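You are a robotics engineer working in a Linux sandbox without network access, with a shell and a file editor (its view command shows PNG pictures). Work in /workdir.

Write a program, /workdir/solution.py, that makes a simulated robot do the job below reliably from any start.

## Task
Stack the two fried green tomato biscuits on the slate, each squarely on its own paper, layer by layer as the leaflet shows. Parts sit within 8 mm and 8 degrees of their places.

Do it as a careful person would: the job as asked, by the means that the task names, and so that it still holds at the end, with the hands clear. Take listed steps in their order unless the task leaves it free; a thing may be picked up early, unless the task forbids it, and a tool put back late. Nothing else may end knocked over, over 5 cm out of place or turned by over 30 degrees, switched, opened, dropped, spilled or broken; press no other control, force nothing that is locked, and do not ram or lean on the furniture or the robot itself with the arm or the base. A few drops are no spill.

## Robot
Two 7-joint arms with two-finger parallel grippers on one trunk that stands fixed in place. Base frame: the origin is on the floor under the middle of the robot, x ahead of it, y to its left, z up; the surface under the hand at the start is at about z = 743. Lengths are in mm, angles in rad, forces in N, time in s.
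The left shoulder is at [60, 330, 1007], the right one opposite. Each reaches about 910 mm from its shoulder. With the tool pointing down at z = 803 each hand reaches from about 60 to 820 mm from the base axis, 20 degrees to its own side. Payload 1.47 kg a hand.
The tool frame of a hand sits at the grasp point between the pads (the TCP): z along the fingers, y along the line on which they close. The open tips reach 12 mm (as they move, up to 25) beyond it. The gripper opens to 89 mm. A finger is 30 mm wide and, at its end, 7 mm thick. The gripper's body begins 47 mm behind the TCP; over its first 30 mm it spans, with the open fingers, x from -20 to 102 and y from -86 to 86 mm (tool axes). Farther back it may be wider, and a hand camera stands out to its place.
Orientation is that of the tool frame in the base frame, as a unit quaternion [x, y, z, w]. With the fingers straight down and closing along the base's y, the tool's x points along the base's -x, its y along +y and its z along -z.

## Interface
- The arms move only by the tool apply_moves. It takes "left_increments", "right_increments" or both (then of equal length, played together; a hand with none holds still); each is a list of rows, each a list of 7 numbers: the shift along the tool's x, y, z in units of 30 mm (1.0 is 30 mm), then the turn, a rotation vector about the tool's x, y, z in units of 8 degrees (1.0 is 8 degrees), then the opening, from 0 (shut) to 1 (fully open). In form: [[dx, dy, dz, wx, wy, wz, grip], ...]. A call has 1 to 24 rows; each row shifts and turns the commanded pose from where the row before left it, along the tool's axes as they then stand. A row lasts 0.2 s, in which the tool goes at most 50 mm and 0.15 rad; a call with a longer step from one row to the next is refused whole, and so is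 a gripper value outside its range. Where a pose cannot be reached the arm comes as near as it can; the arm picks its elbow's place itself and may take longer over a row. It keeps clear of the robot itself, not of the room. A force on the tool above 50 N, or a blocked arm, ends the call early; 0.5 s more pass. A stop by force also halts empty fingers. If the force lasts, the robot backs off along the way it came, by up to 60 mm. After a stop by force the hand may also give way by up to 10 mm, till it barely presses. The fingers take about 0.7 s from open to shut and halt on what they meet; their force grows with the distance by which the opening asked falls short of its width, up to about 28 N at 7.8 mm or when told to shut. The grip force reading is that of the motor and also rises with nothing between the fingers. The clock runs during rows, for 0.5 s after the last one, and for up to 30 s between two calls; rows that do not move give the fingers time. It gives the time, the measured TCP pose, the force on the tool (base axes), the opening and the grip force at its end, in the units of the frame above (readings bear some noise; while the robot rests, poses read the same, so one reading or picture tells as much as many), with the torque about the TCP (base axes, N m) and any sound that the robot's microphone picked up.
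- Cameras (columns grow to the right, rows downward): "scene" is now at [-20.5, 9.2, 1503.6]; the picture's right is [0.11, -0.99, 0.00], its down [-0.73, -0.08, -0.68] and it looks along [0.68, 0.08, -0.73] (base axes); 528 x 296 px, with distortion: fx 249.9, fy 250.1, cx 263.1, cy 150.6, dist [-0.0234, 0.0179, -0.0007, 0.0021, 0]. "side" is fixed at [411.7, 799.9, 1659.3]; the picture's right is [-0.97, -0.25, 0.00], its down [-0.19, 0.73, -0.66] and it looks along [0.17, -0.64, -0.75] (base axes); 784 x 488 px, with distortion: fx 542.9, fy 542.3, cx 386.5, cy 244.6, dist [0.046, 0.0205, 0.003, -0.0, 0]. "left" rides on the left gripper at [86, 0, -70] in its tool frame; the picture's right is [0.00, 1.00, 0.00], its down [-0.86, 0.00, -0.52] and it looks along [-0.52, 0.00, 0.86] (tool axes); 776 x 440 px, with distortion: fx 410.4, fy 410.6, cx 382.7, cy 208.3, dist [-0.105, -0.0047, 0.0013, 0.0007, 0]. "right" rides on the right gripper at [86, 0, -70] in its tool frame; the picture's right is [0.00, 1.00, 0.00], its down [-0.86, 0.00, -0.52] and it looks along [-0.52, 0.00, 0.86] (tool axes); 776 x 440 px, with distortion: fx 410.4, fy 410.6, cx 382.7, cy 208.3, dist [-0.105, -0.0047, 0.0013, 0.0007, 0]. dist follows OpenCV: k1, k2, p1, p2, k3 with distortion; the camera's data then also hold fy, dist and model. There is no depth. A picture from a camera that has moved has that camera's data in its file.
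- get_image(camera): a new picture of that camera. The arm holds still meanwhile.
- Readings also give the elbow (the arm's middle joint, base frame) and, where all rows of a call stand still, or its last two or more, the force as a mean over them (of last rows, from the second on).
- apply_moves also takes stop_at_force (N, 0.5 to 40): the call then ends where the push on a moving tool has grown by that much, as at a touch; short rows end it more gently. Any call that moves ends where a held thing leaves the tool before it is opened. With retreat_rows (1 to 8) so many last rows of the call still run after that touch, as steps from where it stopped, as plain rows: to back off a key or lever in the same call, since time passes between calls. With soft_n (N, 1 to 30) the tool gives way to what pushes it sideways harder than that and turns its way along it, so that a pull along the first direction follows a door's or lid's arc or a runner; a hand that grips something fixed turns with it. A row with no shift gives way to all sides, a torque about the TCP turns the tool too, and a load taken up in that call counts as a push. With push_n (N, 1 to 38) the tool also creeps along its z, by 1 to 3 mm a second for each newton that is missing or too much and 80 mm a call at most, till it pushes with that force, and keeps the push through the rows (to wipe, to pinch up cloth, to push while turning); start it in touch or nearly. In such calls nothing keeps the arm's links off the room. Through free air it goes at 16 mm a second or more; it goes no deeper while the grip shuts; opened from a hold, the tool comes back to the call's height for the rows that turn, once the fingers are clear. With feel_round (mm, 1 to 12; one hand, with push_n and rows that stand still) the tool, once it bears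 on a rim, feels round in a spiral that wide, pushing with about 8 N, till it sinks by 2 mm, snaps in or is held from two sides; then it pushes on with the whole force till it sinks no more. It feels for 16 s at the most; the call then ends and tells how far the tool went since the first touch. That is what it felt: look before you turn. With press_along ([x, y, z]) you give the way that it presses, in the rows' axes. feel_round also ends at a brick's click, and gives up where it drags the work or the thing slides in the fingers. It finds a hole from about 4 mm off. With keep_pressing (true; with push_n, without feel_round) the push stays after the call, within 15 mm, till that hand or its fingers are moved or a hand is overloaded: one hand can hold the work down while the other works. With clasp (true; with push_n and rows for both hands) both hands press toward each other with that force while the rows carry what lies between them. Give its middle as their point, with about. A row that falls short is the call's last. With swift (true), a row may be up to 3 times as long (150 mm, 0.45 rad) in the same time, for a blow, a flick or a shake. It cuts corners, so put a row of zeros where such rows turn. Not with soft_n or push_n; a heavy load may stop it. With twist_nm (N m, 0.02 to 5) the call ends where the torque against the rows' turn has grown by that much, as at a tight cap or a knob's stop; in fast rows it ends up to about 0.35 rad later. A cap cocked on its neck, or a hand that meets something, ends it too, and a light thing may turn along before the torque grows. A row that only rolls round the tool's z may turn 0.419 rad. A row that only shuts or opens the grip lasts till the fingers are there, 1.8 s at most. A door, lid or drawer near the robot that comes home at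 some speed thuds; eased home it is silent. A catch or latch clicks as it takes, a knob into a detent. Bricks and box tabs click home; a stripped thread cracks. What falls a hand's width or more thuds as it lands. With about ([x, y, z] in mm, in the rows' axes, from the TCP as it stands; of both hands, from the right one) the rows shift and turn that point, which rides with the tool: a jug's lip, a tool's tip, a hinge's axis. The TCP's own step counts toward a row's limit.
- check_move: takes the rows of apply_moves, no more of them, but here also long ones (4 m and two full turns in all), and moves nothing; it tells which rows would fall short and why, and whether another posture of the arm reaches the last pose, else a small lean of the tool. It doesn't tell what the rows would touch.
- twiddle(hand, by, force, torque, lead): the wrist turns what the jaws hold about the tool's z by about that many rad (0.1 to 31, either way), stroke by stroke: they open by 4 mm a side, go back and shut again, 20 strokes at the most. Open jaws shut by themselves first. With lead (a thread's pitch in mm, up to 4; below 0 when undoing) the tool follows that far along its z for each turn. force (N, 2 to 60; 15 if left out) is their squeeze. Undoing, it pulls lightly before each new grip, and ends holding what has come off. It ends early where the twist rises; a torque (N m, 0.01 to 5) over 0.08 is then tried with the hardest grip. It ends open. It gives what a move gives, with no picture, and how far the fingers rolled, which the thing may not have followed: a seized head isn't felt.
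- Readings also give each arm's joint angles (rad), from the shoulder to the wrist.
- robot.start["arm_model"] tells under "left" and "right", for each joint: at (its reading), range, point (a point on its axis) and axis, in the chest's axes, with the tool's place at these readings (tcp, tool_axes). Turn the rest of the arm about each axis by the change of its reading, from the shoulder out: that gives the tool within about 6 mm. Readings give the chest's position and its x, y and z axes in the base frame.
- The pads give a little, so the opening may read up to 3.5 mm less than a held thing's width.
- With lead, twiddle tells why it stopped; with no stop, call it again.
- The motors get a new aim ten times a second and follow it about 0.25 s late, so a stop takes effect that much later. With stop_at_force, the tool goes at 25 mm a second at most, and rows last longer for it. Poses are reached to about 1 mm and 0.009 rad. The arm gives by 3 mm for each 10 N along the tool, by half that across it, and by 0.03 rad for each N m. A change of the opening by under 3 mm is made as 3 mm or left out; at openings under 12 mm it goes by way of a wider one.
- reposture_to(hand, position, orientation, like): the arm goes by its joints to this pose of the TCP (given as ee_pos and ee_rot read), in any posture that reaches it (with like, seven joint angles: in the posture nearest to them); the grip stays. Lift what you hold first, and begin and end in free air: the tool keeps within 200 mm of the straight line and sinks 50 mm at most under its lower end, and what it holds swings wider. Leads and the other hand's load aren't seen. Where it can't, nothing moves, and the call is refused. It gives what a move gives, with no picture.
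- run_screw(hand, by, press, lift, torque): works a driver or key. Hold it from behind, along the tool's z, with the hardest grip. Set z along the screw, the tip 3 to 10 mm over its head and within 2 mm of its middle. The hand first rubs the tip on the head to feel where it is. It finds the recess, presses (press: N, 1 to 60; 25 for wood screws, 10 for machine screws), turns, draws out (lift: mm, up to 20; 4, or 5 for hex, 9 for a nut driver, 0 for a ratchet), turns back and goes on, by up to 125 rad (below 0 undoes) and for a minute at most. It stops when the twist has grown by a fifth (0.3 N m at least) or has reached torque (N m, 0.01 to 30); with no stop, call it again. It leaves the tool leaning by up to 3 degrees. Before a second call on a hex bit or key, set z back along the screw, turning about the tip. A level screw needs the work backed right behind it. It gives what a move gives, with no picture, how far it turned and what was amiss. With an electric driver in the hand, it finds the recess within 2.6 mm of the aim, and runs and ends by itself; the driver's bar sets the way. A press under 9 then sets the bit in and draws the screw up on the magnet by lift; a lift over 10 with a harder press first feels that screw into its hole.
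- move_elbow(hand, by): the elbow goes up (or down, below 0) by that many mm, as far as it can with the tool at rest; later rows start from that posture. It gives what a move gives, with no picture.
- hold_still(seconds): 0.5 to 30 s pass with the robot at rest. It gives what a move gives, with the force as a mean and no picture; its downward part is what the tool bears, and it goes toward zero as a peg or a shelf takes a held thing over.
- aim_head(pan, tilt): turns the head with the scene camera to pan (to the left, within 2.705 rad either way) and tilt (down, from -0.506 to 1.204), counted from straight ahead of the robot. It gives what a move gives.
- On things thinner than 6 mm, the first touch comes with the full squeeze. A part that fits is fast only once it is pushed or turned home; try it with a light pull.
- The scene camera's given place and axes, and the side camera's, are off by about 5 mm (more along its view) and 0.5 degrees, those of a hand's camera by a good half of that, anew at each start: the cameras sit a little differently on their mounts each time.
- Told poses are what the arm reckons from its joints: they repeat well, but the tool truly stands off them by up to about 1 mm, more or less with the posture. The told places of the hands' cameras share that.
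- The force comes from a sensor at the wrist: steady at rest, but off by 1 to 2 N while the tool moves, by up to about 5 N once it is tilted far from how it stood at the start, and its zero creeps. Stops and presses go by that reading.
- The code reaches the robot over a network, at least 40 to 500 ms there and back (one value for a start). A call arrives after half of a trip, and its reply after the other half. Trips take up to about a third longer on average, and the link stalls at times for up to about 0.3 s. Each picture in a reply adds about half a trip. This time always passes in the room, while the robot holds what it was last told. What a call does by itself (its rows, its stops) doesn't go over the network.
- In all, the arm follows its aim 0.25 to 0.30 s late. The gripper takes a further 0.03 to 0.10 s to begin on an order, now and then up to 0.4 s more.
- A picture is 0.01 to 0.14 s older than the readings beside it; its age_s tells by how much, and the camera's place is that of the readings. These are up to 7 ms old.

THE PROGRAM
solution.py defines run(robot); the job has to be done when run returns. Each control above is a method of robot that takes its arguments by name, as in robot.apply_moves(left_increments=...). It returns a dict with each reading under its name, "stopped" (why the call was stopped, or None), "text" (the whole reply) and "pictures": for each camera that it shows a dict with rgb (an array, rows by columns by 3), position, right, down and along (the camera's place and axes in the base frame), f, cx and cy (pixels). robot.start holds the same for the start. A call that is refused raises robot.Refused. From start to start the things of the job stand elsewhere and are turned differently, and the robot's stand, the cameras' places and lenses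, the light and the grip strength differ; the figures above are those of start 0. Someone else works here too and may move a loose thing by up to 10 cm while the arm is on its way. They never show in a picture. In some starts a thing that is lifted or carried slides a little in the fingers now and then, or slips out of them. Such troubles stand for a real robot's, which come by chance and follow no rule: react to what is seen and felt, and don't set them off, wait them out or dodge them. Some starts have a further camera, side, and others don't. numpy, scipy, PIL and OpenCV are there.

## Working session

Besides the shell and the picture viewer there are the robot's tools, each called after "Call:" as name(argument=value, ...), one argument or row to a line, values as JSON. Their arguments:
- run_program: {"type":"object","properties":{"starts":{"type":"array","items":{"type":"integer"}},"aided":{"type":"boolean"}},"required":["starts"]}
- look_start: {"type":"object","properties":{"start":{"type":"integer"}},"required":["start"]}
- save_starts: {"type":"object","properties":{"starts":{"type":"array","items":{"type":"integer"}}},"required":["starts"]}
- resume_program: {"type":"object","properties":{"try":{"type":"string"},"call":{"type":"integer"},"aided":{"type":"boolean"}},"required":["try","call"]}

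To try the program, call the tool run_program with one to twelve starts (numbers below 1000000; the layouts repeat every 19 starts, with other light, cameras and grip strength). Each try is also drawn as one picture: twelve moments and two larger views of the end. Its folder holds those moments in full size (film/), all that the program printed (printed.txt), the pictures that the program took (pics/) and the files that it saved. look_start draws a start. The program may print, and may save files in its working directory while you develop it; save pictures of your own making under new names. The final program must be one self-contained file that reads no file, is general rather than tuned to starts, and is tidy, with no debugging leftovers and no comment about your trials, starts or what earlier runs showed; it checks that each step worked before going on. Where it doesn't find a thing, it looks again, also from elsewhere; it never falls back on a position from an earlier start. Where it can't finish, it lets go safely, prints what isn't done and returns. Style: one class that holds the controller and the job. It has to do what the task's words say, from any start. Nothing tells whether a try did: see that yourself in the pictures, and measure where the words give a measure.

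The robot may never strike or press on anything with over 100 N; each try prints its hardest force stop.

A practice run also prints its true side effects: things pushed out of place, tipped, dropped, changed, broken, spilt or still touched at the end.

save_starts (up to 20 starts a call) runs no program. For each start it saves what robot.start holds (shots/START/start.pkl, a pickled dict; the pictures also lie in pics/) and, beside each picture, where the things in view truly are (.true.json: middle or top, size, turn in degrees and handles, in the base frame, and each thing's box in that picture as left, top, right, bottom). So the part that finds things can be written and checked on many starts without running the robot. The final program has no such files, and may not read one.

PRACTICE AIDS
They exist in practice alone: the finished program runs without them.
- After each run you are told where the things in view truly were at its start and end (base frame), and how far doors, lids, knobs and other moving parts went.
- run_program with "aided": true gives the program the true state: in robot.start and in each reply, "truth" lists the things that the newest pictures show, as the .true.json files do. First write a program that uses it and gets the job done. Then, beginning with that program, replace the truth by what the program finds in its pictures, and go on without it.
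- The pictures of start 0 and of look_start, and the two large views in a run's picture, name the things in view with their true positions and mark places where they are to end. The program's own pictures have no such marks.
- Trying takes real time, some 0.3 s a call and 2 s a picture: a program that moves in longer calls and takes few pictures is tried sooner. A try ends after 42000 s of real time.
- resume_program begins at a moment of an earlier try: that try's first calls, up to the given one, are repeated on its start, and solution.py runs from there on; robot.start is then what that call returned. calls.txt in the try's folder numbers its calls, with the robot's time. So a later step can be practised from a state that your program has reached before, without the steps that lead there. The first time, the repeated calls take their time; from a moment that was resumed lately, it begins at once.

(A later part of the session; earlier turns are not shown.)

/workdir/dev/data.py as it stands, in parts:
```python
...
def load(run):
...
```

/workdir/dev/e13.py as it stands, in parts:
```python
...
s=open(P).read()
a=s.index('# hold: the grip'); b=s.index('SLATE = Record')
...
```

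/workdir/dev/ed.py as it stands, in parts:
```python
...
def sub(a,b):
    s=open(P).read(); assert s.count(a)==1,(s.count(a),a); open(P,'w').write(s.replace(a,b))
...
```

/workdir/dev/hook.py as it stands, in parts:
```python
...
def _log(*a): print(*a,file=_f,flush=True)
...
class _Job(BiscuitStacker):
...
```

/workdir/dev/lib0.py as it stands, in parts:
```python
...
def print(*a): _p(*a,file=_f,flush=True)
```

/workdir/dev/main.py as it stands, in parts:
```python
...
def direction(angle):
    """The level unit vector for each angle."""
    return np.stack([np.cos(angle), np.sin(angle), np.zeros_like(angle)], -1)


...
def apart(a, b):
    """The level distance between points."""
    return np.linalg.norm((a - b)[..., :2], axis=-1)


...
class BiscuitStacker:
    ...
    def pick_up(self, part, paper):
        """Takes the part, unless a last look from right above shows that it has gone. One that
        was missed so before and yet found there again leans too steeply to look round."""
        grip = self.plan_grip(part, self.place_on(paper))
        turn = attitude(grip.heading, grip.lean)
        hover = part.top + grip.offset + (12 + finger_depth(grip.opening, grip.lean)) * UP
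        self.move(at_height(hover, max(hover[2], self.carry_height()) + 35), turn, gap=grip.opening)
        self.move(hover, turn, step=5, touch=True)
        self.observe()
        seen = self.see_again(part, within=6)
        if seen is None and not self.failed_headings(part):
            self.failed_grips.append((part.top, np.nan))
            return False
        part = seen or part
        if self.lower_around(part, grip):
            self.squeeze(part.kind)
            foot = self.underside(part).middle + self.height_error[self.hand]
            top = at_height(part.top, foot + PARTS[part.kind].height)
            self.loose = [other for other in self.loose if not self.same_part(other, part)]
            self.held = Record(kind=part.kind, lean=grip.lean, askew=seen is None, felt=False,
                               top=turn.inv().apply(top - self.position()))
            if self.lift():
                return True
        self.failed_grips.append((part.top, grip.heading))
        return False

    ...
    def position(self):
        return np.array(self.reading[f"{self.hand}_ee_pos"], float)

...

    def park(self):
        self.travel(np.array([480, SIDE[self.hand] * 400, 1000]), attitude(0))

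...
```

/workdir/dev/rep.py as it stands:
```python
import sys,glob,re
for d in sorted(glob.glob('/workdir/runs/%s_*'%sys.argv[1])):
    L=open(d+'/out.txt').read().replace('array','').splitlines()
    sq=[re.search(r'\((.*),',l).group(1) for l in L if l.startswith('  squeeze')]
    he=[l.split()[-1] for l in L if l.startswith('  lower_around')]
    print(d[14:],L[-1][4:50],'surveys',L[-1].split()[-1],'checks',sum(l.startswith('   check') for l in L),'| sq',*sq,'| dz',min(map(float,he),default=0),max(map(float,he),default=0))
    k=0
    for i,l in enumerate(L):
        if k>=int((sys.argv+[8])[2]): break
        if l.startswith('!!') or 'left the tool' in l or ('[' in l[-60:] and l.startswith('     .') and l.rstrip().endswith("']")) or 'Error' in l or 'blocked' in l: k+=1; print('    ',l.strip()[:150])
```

View /workdir/runs/025_start38/film.png

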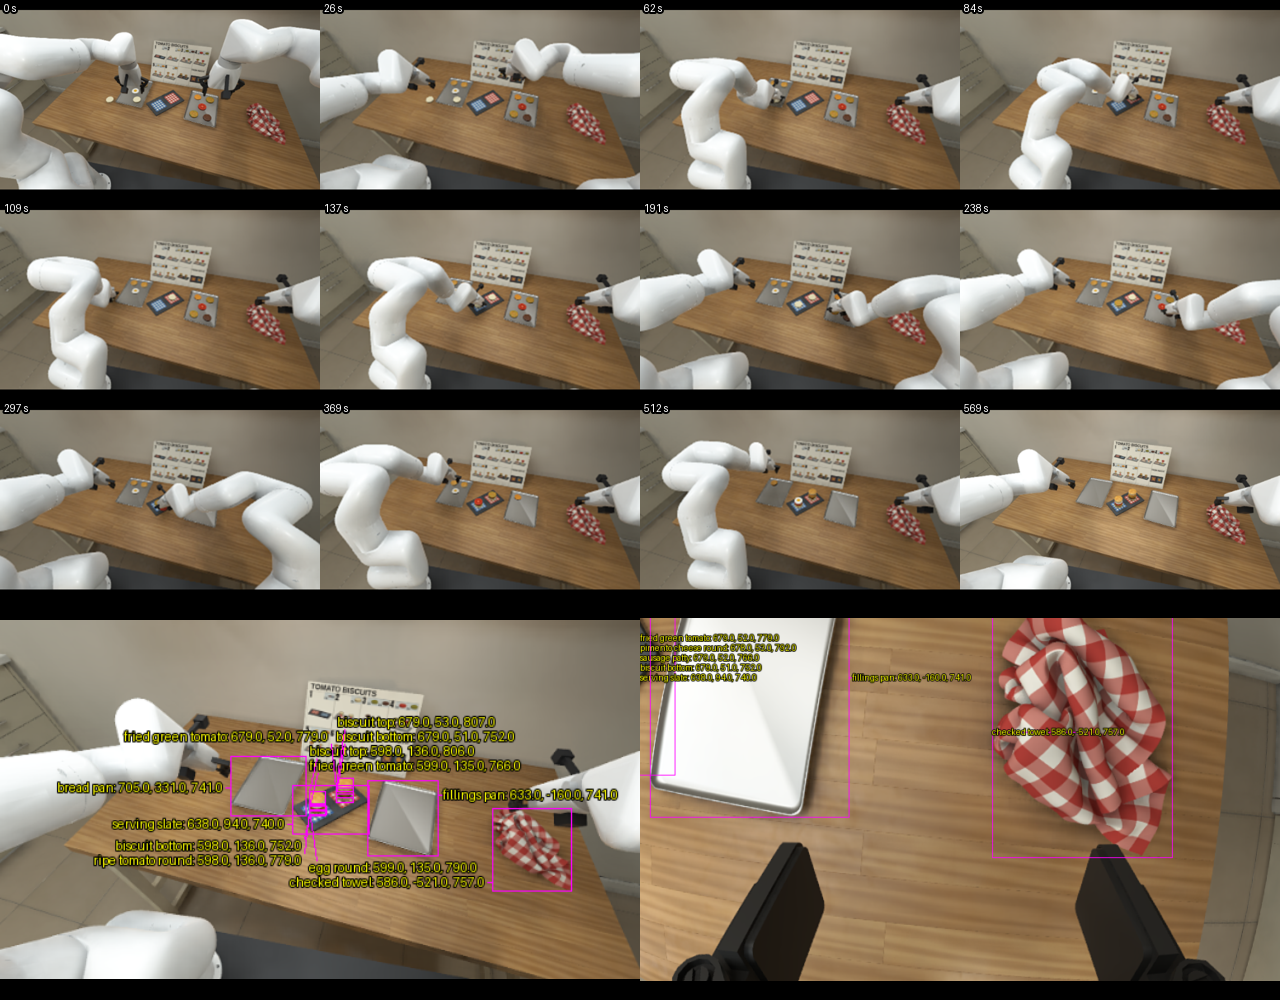

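```bash
cd /workdir && cat dev/show.sh; bash dev/show.sh 025_start35 24 34 260; bash dev/show.sh 025_start39 170 184 260; ls pics | head -40
```

```text
#!/bin/sh
# show.sh run from to
awk -v a=$2 -v b=$3 '/^     \. /{n=$2} n>=a&&n<=b' /workdir/runs/$1/out.txt | grep -v hold_ | sed 's/array//g; s/pans \[.*\] held/held/; s/[()]//g; s/  */ /g; s/ apply//; s/stopped in row.*force on the tool.*/TOUCH/; s/stopped in row.*left the tool.*/LEFT/' | cut -c1-${4:-190}
 . 24 l 32.9 [505.2 234.2 901.5] F [ 0.2 -0.2 0.1] g 89.0 88.7 0.1 
 obs 25 slate [ 1.2 -0.1 -0. ] held None tops {} new ['egg', [-0. , 0.2, -0.1], 'bottom', [0.4, 0.6, 2.4], 'bottom', [-0.5, -0.2, 0.9]] n 9
 find 25 bottom red -> {kind=bottom top=[549.4 223.6 761.4]} 
 plan_grip 26 {kind=bottom top=[549.4 223.6 761.4]} [636.4 -19.5 752. ] -> {heading=-0.21 lean=0.52 opening=68 offset=[-0.2 0. -0. ] lowest=745.00 can_feel=True cost=0.00} 
 . 27 l 35.5 [549.6 223.1 834.3] F [-0.3 -0.7 0.5] g 68 68.0 0.1 
 . 28 l 37.7 [549.1 223.9 798.3] F [ 0.1 -1. 0. ] g 68 68.0 0.1 
 obs 29 slate [ 1.2 1.8 -0. ] held None tops {} new ['egg', [-1. , -0.6, 1.6], 'bottom', [-0.6, 0.6, 0.1]] n 10
!! pick_up 29 {kind=bottom top=[549.4 223.6 761.4]} red -> False 
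## lay 29 bottom red
 . 30 l 39.3 [548.1 224.8 880.3] F [ 0.5 -0.3 0.4] g 68 68.0 0.1 
 . 31 l 40.4 [508.1 232.8 901. ] F [ 0.2 -0.4 0.4] g 89.0 88.7 0.1 
 obs 32 slate [ 0.9 -0.3 -0. ] held None tops {} new ['egg', [-0.3, -0. , -0.3], 'bottom', [-0.2, -0. , 2.2], 'bottom', [-0.8, -0.2, 0.3]] n 10
 . 33 l 42.0 [492.3 256.4 901.7] F [ 0.1 -0.6 0.1] g 89.0 88.7 0.1 
 obs 34 slate [ 1.4 -1. -0. ] held None tops {} new ['egg', [-0. , -0.2, -0.2], 'bottom', [-0.4, -0.5, 0.5], 'bottom', [0. , 0.1, 1.8]] n 9
 find 34 bottom red -> {kind=bottom top=[535. 250.1 760.8]} 
 plan_grip 35 {kind=bottom top=[535. 250.1 760.8]} [636.4 -20.5 752. ] -> {heading=-0.48 lean=0.52 opening=68 offset=[-0.2 0.1 -0. ] lowest=745.00 can_feel=True cost=0.41} 
 . 170 r 214.1 [611.5 -59.7 918.9] F [ 0.9 -0.2 0.5] g 89.0 88.8 0.2 
 obs 171 slate [-1.8 -1.3 -0.4] held None tops {'red': 'sausage', 1.3} new ['egg', [-0.9, 0.1, -3. ]] n 5
 check_stack 171 red -> True 
## lay 171 ripe tomato blue
 . 172 r 216.9 [ 553.3 -354.9 897.2] F [0.8 0.1 0.2] g 89.0 88.8 0.1 
 obs 173 slate [ 0.6 0.7 -0.4] held None tops {} new ['ripe tomato', [-2. , -1. , 0.7], 'cheese', [-2. , -1. , -1.2], 'green tomato', [-2.2, -0.9, -0.2]] n 6
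 find 173 ripe tomato blue -> {kind=ripe tomato top=[ 594. -358. 756.7]} 
 plan_grip 174 {kind=ripe tomato top=[ 594. -358. 756.7]} [ 618.3 -151. 779.6] -> {heading=-0.05 lean=0.52 opening=69 offset=[-0.1 0. -0. ] lowest=744.55 can_feel=True cost=0.00} 
 . 175 r 219.4 [ 594.8 -359.2 828.2] F [ 0.8 -0.3 -0.1] g 69 68.8 0.1 
 . 176 r 221.5 [ 593.8 -357.4 794. ] F [ 0.6 -0.4 0. ] g 69 68.8 0.0 
 obs 177 slate None held None tops {} new ['cheese', [-1.5, -1. , 0.1], 'green tomato', [-1.6, -0.4, 1. ]] n 5
!! pick_up 177 {kind=ripe tomato top=[ 594. -358. 756.7]} blue -> False 
## lay 177 ripe tomato blue
 . 178 r 223.0 [ 592.7 -358. 880. ] F [ 0.6 -0.2 0. ] g 69 68.8 0.1 
 . 179 r 225.0 [ 615.1 -115.3 1010.5] F [ 1.1 -0.2 0.1] g 89.0 88.8 0.0 
 obs 180 slate [-2.7 -0.9 -0.4] held None tops {'blue': 'green tomato', 0.3, 'red': 'sausage', 1.1} new ['egg', [-2.1, 1.2, -4.4], 'ripe tomato', [-6.3, -8. , -4.4], 'top', [-1.6, -1.9, -0.5], 'cheese', [-4.7, -0.9, -0.5], 'green tomato', [-4.8, 0.9, 2.4]] n 6
 . 181 r 228.3 [ 563.9 -410.9 894.6] F [ 0.7 -0.1 0. ] g 89.0 88.8 0.1 
 obs 182 slate None held None tops {} new ['ripe tomato', [-2.3, -0.9, 0.2], 'cheese', [-1.7, -1.2, -1.6], 'green tomato', [-2.2, -1.3, -0.1]] n 6
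 find 182 ripe tomato blue -> {kind=ripe tomato top=[ 609.7 -410.9 756.2]} 
 plan_grip 183 {kind=ripe tomato top=[ 609.7 -410.9 756.2]} [ 615.1 -152.6 779.6] -> {heading=-0.46 lean=0.52 opening=69 offset=[-0.1 0. -0. ] lowest=744.55 can_feel=False cost=1.05} 
 . 184 r 232.1 [ 609.2 -411.6 828.4] F [ 0.7 -0.3 -0.1] g 69 68.8 0.0 
```

```bash
cd /workdir && cat > dev/hook_slate.py <<'EOF'

_old_move=_Job.move
def _mv(s,position=None,*a,**k):
    if s.slate and position is not None and apart(np.array(position,float),s.position())>60 and s.robot.rng.random()<.15:
        d=s.robot.rng.uniform(20,100)*direction(s.robot.rng.uniform(0,6.3))
        o=_old_move(s,position,*a,**k)
        s.slate=Record(top=s.slate.top+d,yaw=s.slate.yaw+s.robot.rng.uniform(-.3,.3)); _log('!! SHIFT',s.robot.n,d,'held' if s.held else '')
        return o
    return _old_move(s,position,*a,**k)
_Job.move=_mv
EOF
cat dev/main.py dev/hook.py dev/hook_slate.py > solution.py; ls start0/pics runs/025_start34/pics | head -20
```

```text
runs/025_start34/pics:
000_left.json
000_left.png
000_right.json
000_right.png
000_scene.json
000_scene.png
000_side.json
000_side.png
005_left.json
005_left.png
007_left.json
007_left.png
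010_left.json
010_left.png
012_left.json
012_left.png
014_right.json
014_right.png
017_right.json
```

Call:
run_program(
  starts=[42,43,44],
  aided=true,
)

```text
start 42: the program ran to its end; ended at 704 s after 572 calls; force stops 0; side effects: none; picture: runs/026_start42/film.png
truly, at the start (base frame, mm): serving slate middle [670.0, 60.0, 739.0], turned 171.0 degrees; biscuit bottom middle [666.0, 382.0, 744.0], turned -96.0 degrees; sausage patty middle [562.0, -187.0, 744.0], turned -97.0 degrees; fried green tomato middle [573.0, -101.0, 744.0], turned -97.0 degrees; pimento cheese round middle [732.0, -122.0, 743.0], turned -97.0 degrees; biscuit top middle [825.0, 365.0, 747.0], turned -96.0 degrees; biscuit bottom middle [657.0, 297.0, 744.0], turned -96.0 degrees; fried green tomato middle [721.0, -207.0, 744.0], turned -97.0 degrees; ripe tomato round middle [647.0, -154.0, 743.0], turned -97.0 degrees; egg round middle [741.0, 331.0, 743.0], turned -96.0 degrees; biscuit top middle [816.0, 279.0, 747.0], turned -96.0 degrees; fillings pan middle [647.0, -154.0, 740.0], turned -97.0 degrees
truly, at the end (base frame, mm): serving slate middle [670.0, 60.0, 739.0], turned 171.0 degrees; biscuit bottom middle [614.0, 69.0, 751.0], turned -127.0 degrees; sausage patty middle [728.0, 50.0, 765.0], turned -83.0 degrees; fried green tomato middle [614.0, 69.0, 765.0], turned -86.0 degrees; pimento cheese round middle [728.0, 50.0, 791.0], turned -85.0 degrees; biscuit top middle [614.0, 69.0, 805.0], turned -125.0 degrees; biscuit bottom middle [728.0, 51.0, 751.0], turned -116.0 degrees; fried green tomato middle [728.0, 51.0, 778.0], turned -79.0 degrees; ripe tomato round middle [615.0, 70.0, 778.0], turned -78.0 degrees;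 egg round middle [613.0, 69.0, 789.0], turned -121.0 degrees; biscuit top middle [727.0, 51.0, 806.0], turned -116.0 degrees; checked towel middle [610.0, -519.0, 755.0], its own corners [[582.0, -508.0, 734.0], [709.0, -474.0, 734.0], [709.0, -564.0, 734.0], [457.0, -604.0, 734.0]], 23% lying open; bread pan middle [741.0, 331.0, 740.0], turned -96.0 degrees; fillings pan middle [647.0, -154.0, 740.0], turned -97.0 degrees
Both biscuits are stacked.

start 43: the program ran to its end; ended at 595 s after 495 calls; force stops 0; side effects: none; picture: runs/026_start43/film.png
truly, at the start (base frame, mm): serving slate middle [678.0, 22.0, 752.0], turned 104.0 degrees; biscuit bottom middle [577.0, 321.0, 758.0], turned -91.0 degrees; sausage patty middle [568.0, -275.0, 757.0], turned -91.0 degrees; fried green tomato middle [569.0, -189.0, 758.0], turned -91.0 degrees; pimento cheese round middle [729.0, -191.0, 756.0], turned -91.0 degrees; biscuit top middle [737.0, 319.0, 761.0], turned -91.0 degrees; biscuit bottom middle [576.0, 235.0, 758.0], turned -91.0 degrees; fried green tomato middle [728.0, -277.0, 758.0], turned -91.0 degrees; ripe tomato round middle [649.0, -233.0, 756.0], turned -91.0 degrees; egg round middle [656.0, 277.0, 757.0], turned -91.0 degrees; biscuit top middle [736.0, 233.0, 761.0], turned -91.0 degrees; fillings pan middle [649.0, -233.0, 753.0], turned -91.0 degrees
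truly, at the end (base frame, mm): serving slate middle [678.0, 22.0, 752.0], turned 104.0 degrees; biscuit bottom middle [663.0, 76.0, 765.0], turned -112.0 degrees; sausage patty middle [692.0, -35.0, 778.0], turned -72.0 degrees; fried green tomato middle [664.0, 78.0, 778.0], turned -72.0 degrees; pimento cheese round middle [693.0, -35.0, 804.0], turned -77.0 degrees; biscuit top middle [664.0, 77.0, 818.0], turned -112.0 degrees; biscuit bottom middle [692.0, -36.0, 765.0], turned -110.0 degrees; fried green tomato middle [692.0, -35.0, 791.0], turned -70.0 degrees; ripe tomato round middle [664.0, 78.0, 791.0], turned -66.0 degrees; egg round middle [665.0, 77.0, 802.0], turned -108.0 degrees; biscuit top middle [691.0, -34.0, 819.0], turned -116.0 degrees; checked towel middle [606.0, -582.0, 769.0], its own corners [[578.0, -574.0, 748.0], [701.0, -527.0, 748.0], [710.0, -617.0, 748.0], [462.0, -680.0, 748.0]], 23% lying open; bread pan middle [656.0, 277.0, 753.0], turned -91.0 degrees; fillings pan middle [649.0, -233.0, 753.0], turned -91.0 degrees
Both biscuits are stacked.

start 44: the program ran to its end; ended at 567 s after 460 calls; force stops 0; side effects: none; picture: runs/026_start44/film.png
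truly, at the start (base frame, mm): serving slate middle [694.0, 39.0, 738.0], turned 112.0 degrees; biscuit bottom middle [653.0, 343.0, 743.0], turned -39.0 degrees; sausage patty middle [593.0, -249.0, 743.0], turned -96.0 degrees; fried green tomato middle [603.0, -164.0, 743.0], turned -96.0 degrees; pimento cheese round middle [762.0, -181.0, 742.0], turned -96.0 degrees; biscuit top middle [841.0, 320.0, 746.0], turned -95.0 degrees; biscuit bottom middle [674.0, 248.0, 743.0], turned -95.0 degrees; fried green tomato middle [752.0, -267.0, 743.0], turned -96.0 degrees; ripe tomato round middle [678.0, -215.0, 742.0], turned -96.0 degrees; egg round middle [757.0, 284.0, 742.0], turned -95.0 degrees; biscuit top middle [833.0, 234.0, 746.0], turned -95.0 degrees; fillings pan middle [678.0, -215.0, 739.0], turned -96.0 degrees; checked towel middle [644.0, -569.0, 755.0], its own corners [[617.0, -559.0, 733.0], [743.0, -521.0, 733.0], [745.0, -612.0, 733.0], [493.0, -657.0, 734.0]], 23% lying open
truly, at the end (base frame, mm): serving slate middle [694.0, 39.0, 738.0], turned 112.0 degrees; biscuit bottom middle [673.0, 92.0, 750.0], turned -61.0 degrees; sausage patty middle [716.0, -15.0, 764.0], turned -79.0 degrees; fried green tomato middle [672.0, 93.0, 764.0], turned -79.0 degrees; pimento cheese round middle [717.0, -14.0, 790.0], turned -83.0 degrees; biscuit top middle [672.0, 94.0, 804.0], turned -116.0 degrees; biscuit bottom middle [717.0, -14.0, 750.0], turned -115.0 degrees; fried green tomato middle [716.0, -14.0, 777.0], turned -75.0 degrees; ripe tomato round middle [674.0, 94.0, 777.0], turned -72.0 degrees; egg round middle [673.0, 93.0, 788.0], turned -112.0 degrees; biscuit top middle [716.0, -13.0, 805.0], turned -116.0 degrees; checked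 towel middle [644.0, -569.0, 755.0], its own corners [[617.0, -559.0, 733.0], [743.0, -521.0, 733.0], [745.0, -612.0, 733.0], [493.0, -657.0, 734.0]], 23% lying open; fillings pan middle [678.0, -215.0, 739.0], turned -96.0 degrees; bread pan middle [757.0, 284.0, 739.0], turned -95.0 degrees
Both biscuits are stacked.
```

```bash
cd /workdir && python dev/rep.py 026 60 | cut -c1-130
```

```text
026_start42 572 calls 133 pics 704.1 s cpu 63 table 731.90 surveys 3 checks 0 | sq 0.7 1.1 0.7 0.7 0.7 0.7 0.7 0.7 0.3 0.7 1.1 0.7
     !! SHIFT 108 [-64.8  73.2   0. ]
     !! SHIFT 139 [ 40.  -69.2   0. ] held
     !! put_down 147  -> False
     !! SHIFT 363 [ 55.7 -30.6   0. ] held
     !! put_down 368  -> False
     !! approach_stack 376 red -> False
     !! set_aside 376 [782.7  13.1 783.9]
     !! SHIFT 455 [-21.8  38.3   0. ] held
     !! SHIFT 501 [-18.5  66.2   0. ] held
     !! put_down 506  -> False
     !! approach_stack 514 blue -> False
     !! set_aside 514 [598.2 148.6 793.9]
     !! SHIFT 529 [35.7 15.3  0. ]
     !! SHIFT 572 [  3.1 -52.8   0. ]
026_start43 495 calls 110 pics 594.8 s cpu 50 table 744.65 surveys 2 checks 0 | sq 0.7 0.7 0.7 0.7 1.5 0.7 0.7 1.5 0.7 0.7 0.7 | d
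     !! SHIFT 47 [-24.3  36.2   0. ] held
     !! SHIFT 74 [62.3  1.6  0. ]
     !! SHIFT 113 [-33.1 -27.8   0. ]
     !! SHIFT 184 [49.4 -7.   0. ] held
     !! put_down 189  -> False
     !! SHIFT 370 [  1.1 -94.4   0. ]
     !! approach_stack 400 red -> False
     !! set_aside 400 [ 706.4 -124.4  807.7]
     !! SHIFT 403 [49.  28.5  0. ] held
     !! SHIFT 474 [21.4 -9.4  0. ] held
     !! SHIFT 491 [62.6 35.3  0. ]
026_start44 460 calls 100 pics 567.2 s cpu 44 table 730.68 surveys 2 checks 0 | sq 0.7 1.1 0.7 0.7 0.7 1.5 0.3 0.7 0.7 0.7 | dz 0.
     !! SHIFT 23 [49.5 79.6  0. ]
     !! SHIFT 29 [21.5 16.4  0. ]
     !! SHIFT 179 [ 31.6 -86.6   0. ]
     !! SHIFT 204 [20.3 47.8  0. ] held
     !! SHIFT 215 [-16.7 -25.9   0. ] held
     !! put_down 223  -> False
     !! SHIFT 249 [-28.9 -83.5   0. ]
     !! SHIFT 419 [ 28.4 -60.9   0. ]
     !! SHIFT 458 [53.4 21.9  0. ]
```

```bash
cd /workdir && ls runs | head -30; ls runs/001*/ runs/001*/pics runs/002*/pics | head -80
```

```text
002_start0
003_start0
004_start0
005_start0
006_start5
007_start5
008_start1
008_start12
008_start22
009_start0
009_start1
009_start5
009_start7
010_start100
010_start101
010_start104
010_start109
010_start110
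010_start112
010_start95
010_start99
011_start112
012_start112
012_start12
013_start112
014_start112
014_start5
015_start1
016_start11
016_start12
runs/002_start0/pics:
000_left.json
000_left.png
000_right.json
000_right.png
000_scene.json
000_scene.png
000_side.json
000_side.png
002_right.json
002_right.pngls: cannot access 'runs/001*/': No such file or directory
ls: cannot access 'runs/001*/pics': No such file or directory
```

```bash
cd /workdir && ls runs/002_start0/pics runs/003_start0/pics runs/004_start0/pics runs/008_start1/pics runs/008_start12/pics| grep -v json | head -80; cat mont.py
```

```text
runs/002_start0/pics:
000_left.png
000_right.png
000_scene.png
000_side.png
002_right.png

runs/003_start0/pics:
000_left.png
000_right.png
000_scene.png
000_side.png
012_left.png
014_right.png
015_side.png
188_right.png

runs/004_start0/pics:
000_left.png
000_right.png
000_scene.png
000_side.png
005_left.png
008_right.png
009_side.png
048_right.png

runs/008_start1/pics:
000_left.png
000_right.png
000_scene.png
000_side.png
005_left.png
007_left.png
010_left.png
013_right.png
016_right.png
018_right.png
021_scene.png
023_left.png
025_left.png
033_left.png
035_left.png
041_left.png
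044_left.png
046_left.png
054_left.png
056_left.png
062_left.png
066_right.png
068_right.png
076_right.png
078_right.png
084_right.png
087_right.png
089_right.png
096_right.png
099_right.png
105_right.png
107_right.png
110_right.png
117_right.png
119_right.png
121_right.png
124_right.png
126_right.png
133_right.png
135_right.png
137_right.png
144_right.png
147_right.png
149_right.png
156_right.png
158_right.png
163_right.png
167_left.png
169_left.png
176_left.png
178_left.png
184_left.png
import sys
from PIL import Image
c=int(sys.argv[1]); sc=float(sys.argv[2]); fs=sys.argv[3:]
ims=[Image.open(f).convert('RGB') for f in fs]
ims=[i.resize((int(i.width*sc),int(i.height*sc)),Image.LANCZOS) for i in ims]
w=max(i.width for i in ims);h=max(i.height for i in ims)
M=Image.new('RGB',(w*c,h*((len(ims)+c-1)//c)))
for k,i in enumerate(ims): M.paste(i,(k%c*w,k//c*h))
M.save('v.png')
```

```bash
cd /workdir && python - <<'EOF'
from PIL import Image
import glob
fs=[f'runs/025_start{i}/pics/000_scene.png' for i in range(34,42)]
M=Image.new('RGB',(1552,880+2*260))
M.paste(Image.open('runs/002_start0/pics/002_right.png').resize((1552,880),Image.LANCZOS),(0,0))
for k,f in enumerate(fs):
    M.paste(Image.open(f).crop((170,20,370,154)).resize((388,260),Image.LANCZOS),(k%4*388,880+k//4*260))
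M.save('v.png')
EOF
```

```text
(no output)
```

View /workdir/v.png

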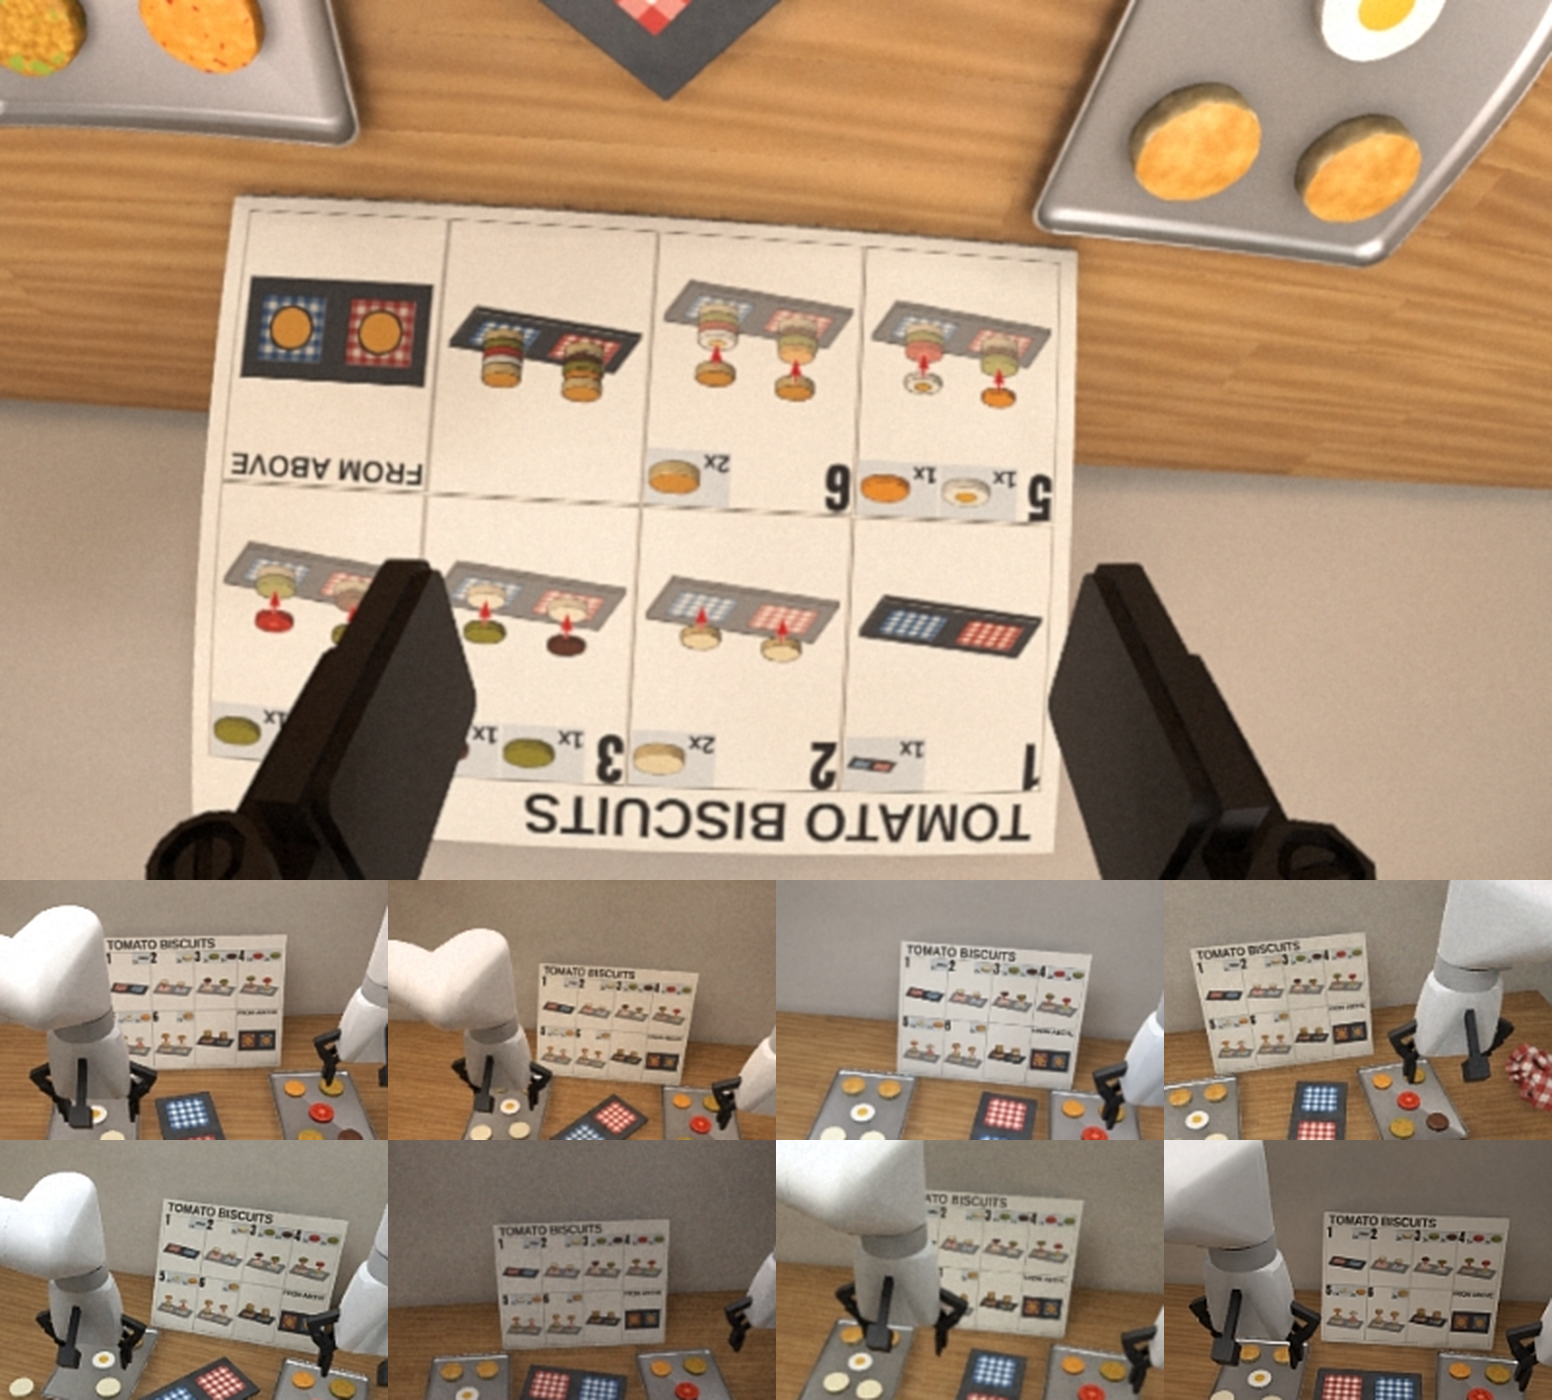

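```bash
cd /workdir && python - <<'EOF'
import json,glob
for d in sorted(glob.glob('runs/02[56]_*')):
    L=json.load(open(d+'/log.json'))
    T=L[-1][2]
    print(d,[t.get('tilt',0) for t in T if 'pan' not in t['name'] and 'towel' not in t['name']])
print(T[1])
EOF
sed -n 25,60p runs/025_start35/calls.txt | cut -c1-200; cat dev/ed.py; python -m pyflakes dev/main.py 2>&1 | head
```

```text
runs/025_start34 [0, 0, 0, 0, 0, 0, 0, 0, 0, 0, 0, 0]
runs/025_start35 [0, 0, 0, 0, 0, 0, 0, 0, 0, 0, 0, 0]
runs/025_start36 [0, 0, 0, 0, 0, 0, 0, 0, 0, 0, 0, 0]
runs/025_start37 [0, 0, 0, 0, 0, 0, 0, 0, 0, 0, 0, 0]
runs/025_start38 [0, 0, 0, 0, 0, 0, 0, 0, 0, 0, 0, 0]
runs/025_start39 [0, 0, 0, 0, 0, 0, 0, 0, 0, 0, 0, 0]
runs/025_start40 [0, 0, 0, 0, 0, 0, 0, 0, 0, 0, 0, 0]
runs/025_start41 [0, 0, 0, 0, 0, 0, 0, 0, 0, 0, 0, 0]
runs/026_start42 [0, 0, 0, 0, 0, 0, 0, 0, 0, 0, 0, 0]
runs/026_start43 [0, 0, 0, 0, 0, 0, 0, 0, 0, 0, 0, 0]
runs/026_start44 [0, 0, 0, 0, 0, 0, 0, 0, 0, 0, 0, 0]
{'name': 'biscuit bottom', 'centre': [673.0, 92.0, 750.0], 'size': [54.0, 54.0, 14.0], 'yaw': -61.0, 'tilt': 0, 'foot_top_z': [743.0, 757.0]}
25 33.1 s get_image
26 34.4 s check_move
27 35.5 s apply_moves
28 37.7 s apply_moves
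29 37.8 s get_image
30 39.3 s apply_moves
31 40.4 s apply_moves
32 40.5 s get_image
33 42.0 s apply_moves
34 42.2 s get_image
35 43.5 s check_move
36 45.1 s apply_moves
37 47.1 s apply_moves
38 47.2 s get_image
39 48.4 s apply_moves
40 50.2 s apply_moves
41 53.0 s apply_moves
42 54.0 s apply_moves
43 55.0 s apply_moves
44 56.1 s apply_moves
45 57.2 s hold_still
46 58.4 s hold_still
47 59.5 s hold_still
48 60.9 s apply_moves
49 61.9 s apply_moves
50 63.1 s hold_still
51 64.2 s hold_still
52 65.3 s hold_still
53 66.8 s apply_moves
54 67.9 s hold_still
55 69.0 s hold_still
56 70.2 s hold_still
57 70.3 s get_image
58 73.7 s apply_moves
59 74.9 s hold_still
60 76.1 s hold_still
import re
P='/workdir/dev/main.py'
def sub(a,b):
    s=open(P).read(); assert s.count(a)==1,(s.count(a),a); open(P,'w').write(s.replace(a,b))
def method(name,new):
    s=open(P).read()
    m=re.search(r'^    def %s\(.*?(?=^\n    (def |@|# ----)|^\n\ndef )'%name,s,re.S|re.M); assert m,name
    open(P,'w').write(s[:m.start()]+(new.strip('\n')+'\n'+s[m.end():] if new else s[m.end()+1:]))
python3.13: No module named pyflakes
```

```bash
cd /workdir/dev && cp main.py main_024.py && cat > e_final.py <<'EOF'
from ed import *
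sub('''        """Takes the part, unless a last look from right above shows that it has gone. One that
        was missed so before and yet found there again leans too steeply to look round."""''',
'''        """Takes the part, unless a last look from close above shows that it has gone. A part that
        only this close look keeps missing lies askew, and is taken by feel."""''')
sub('''    def park(self):
''','''    def park(self):
''')
EOF
python e_final.py; python - <<'EOF'
import ast,re
s=open('/workdir/dev/main.py').read(); t=ast.parse(s)
names=[n.name for n in ast.walk(t) if isinstance(n,ast.FunctionDef)]+[x.id for n in t.body if isinstance(n,ast.Assign) for x in n.targets]
print([n for n in names if len(re.findall(r'\b%s\b'%n,s))<2])
for f in ast.walk(t):
    if isinstance(f,ast.FunctionDef):
        st={n.id for n in ast.walk(f) if isinstance(n,ast.Name) and isinstance(n.ctx,ast.Store)}|{a.arg for a in f.args.args}
        ld={n.id for n in ast.walk(f) if isinstance(n,ast.Name) and isinstance(n.ctx,ast.Load)}
        if st-ld-{'_'}: print(f.name,st-ld)
print(max(map(len,s.splitlines())), re.findall(r'truth|open\(|debug|trial',s))
EOF
cp main.py ../solution.py
```

```text
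['__init__']
100 []
```

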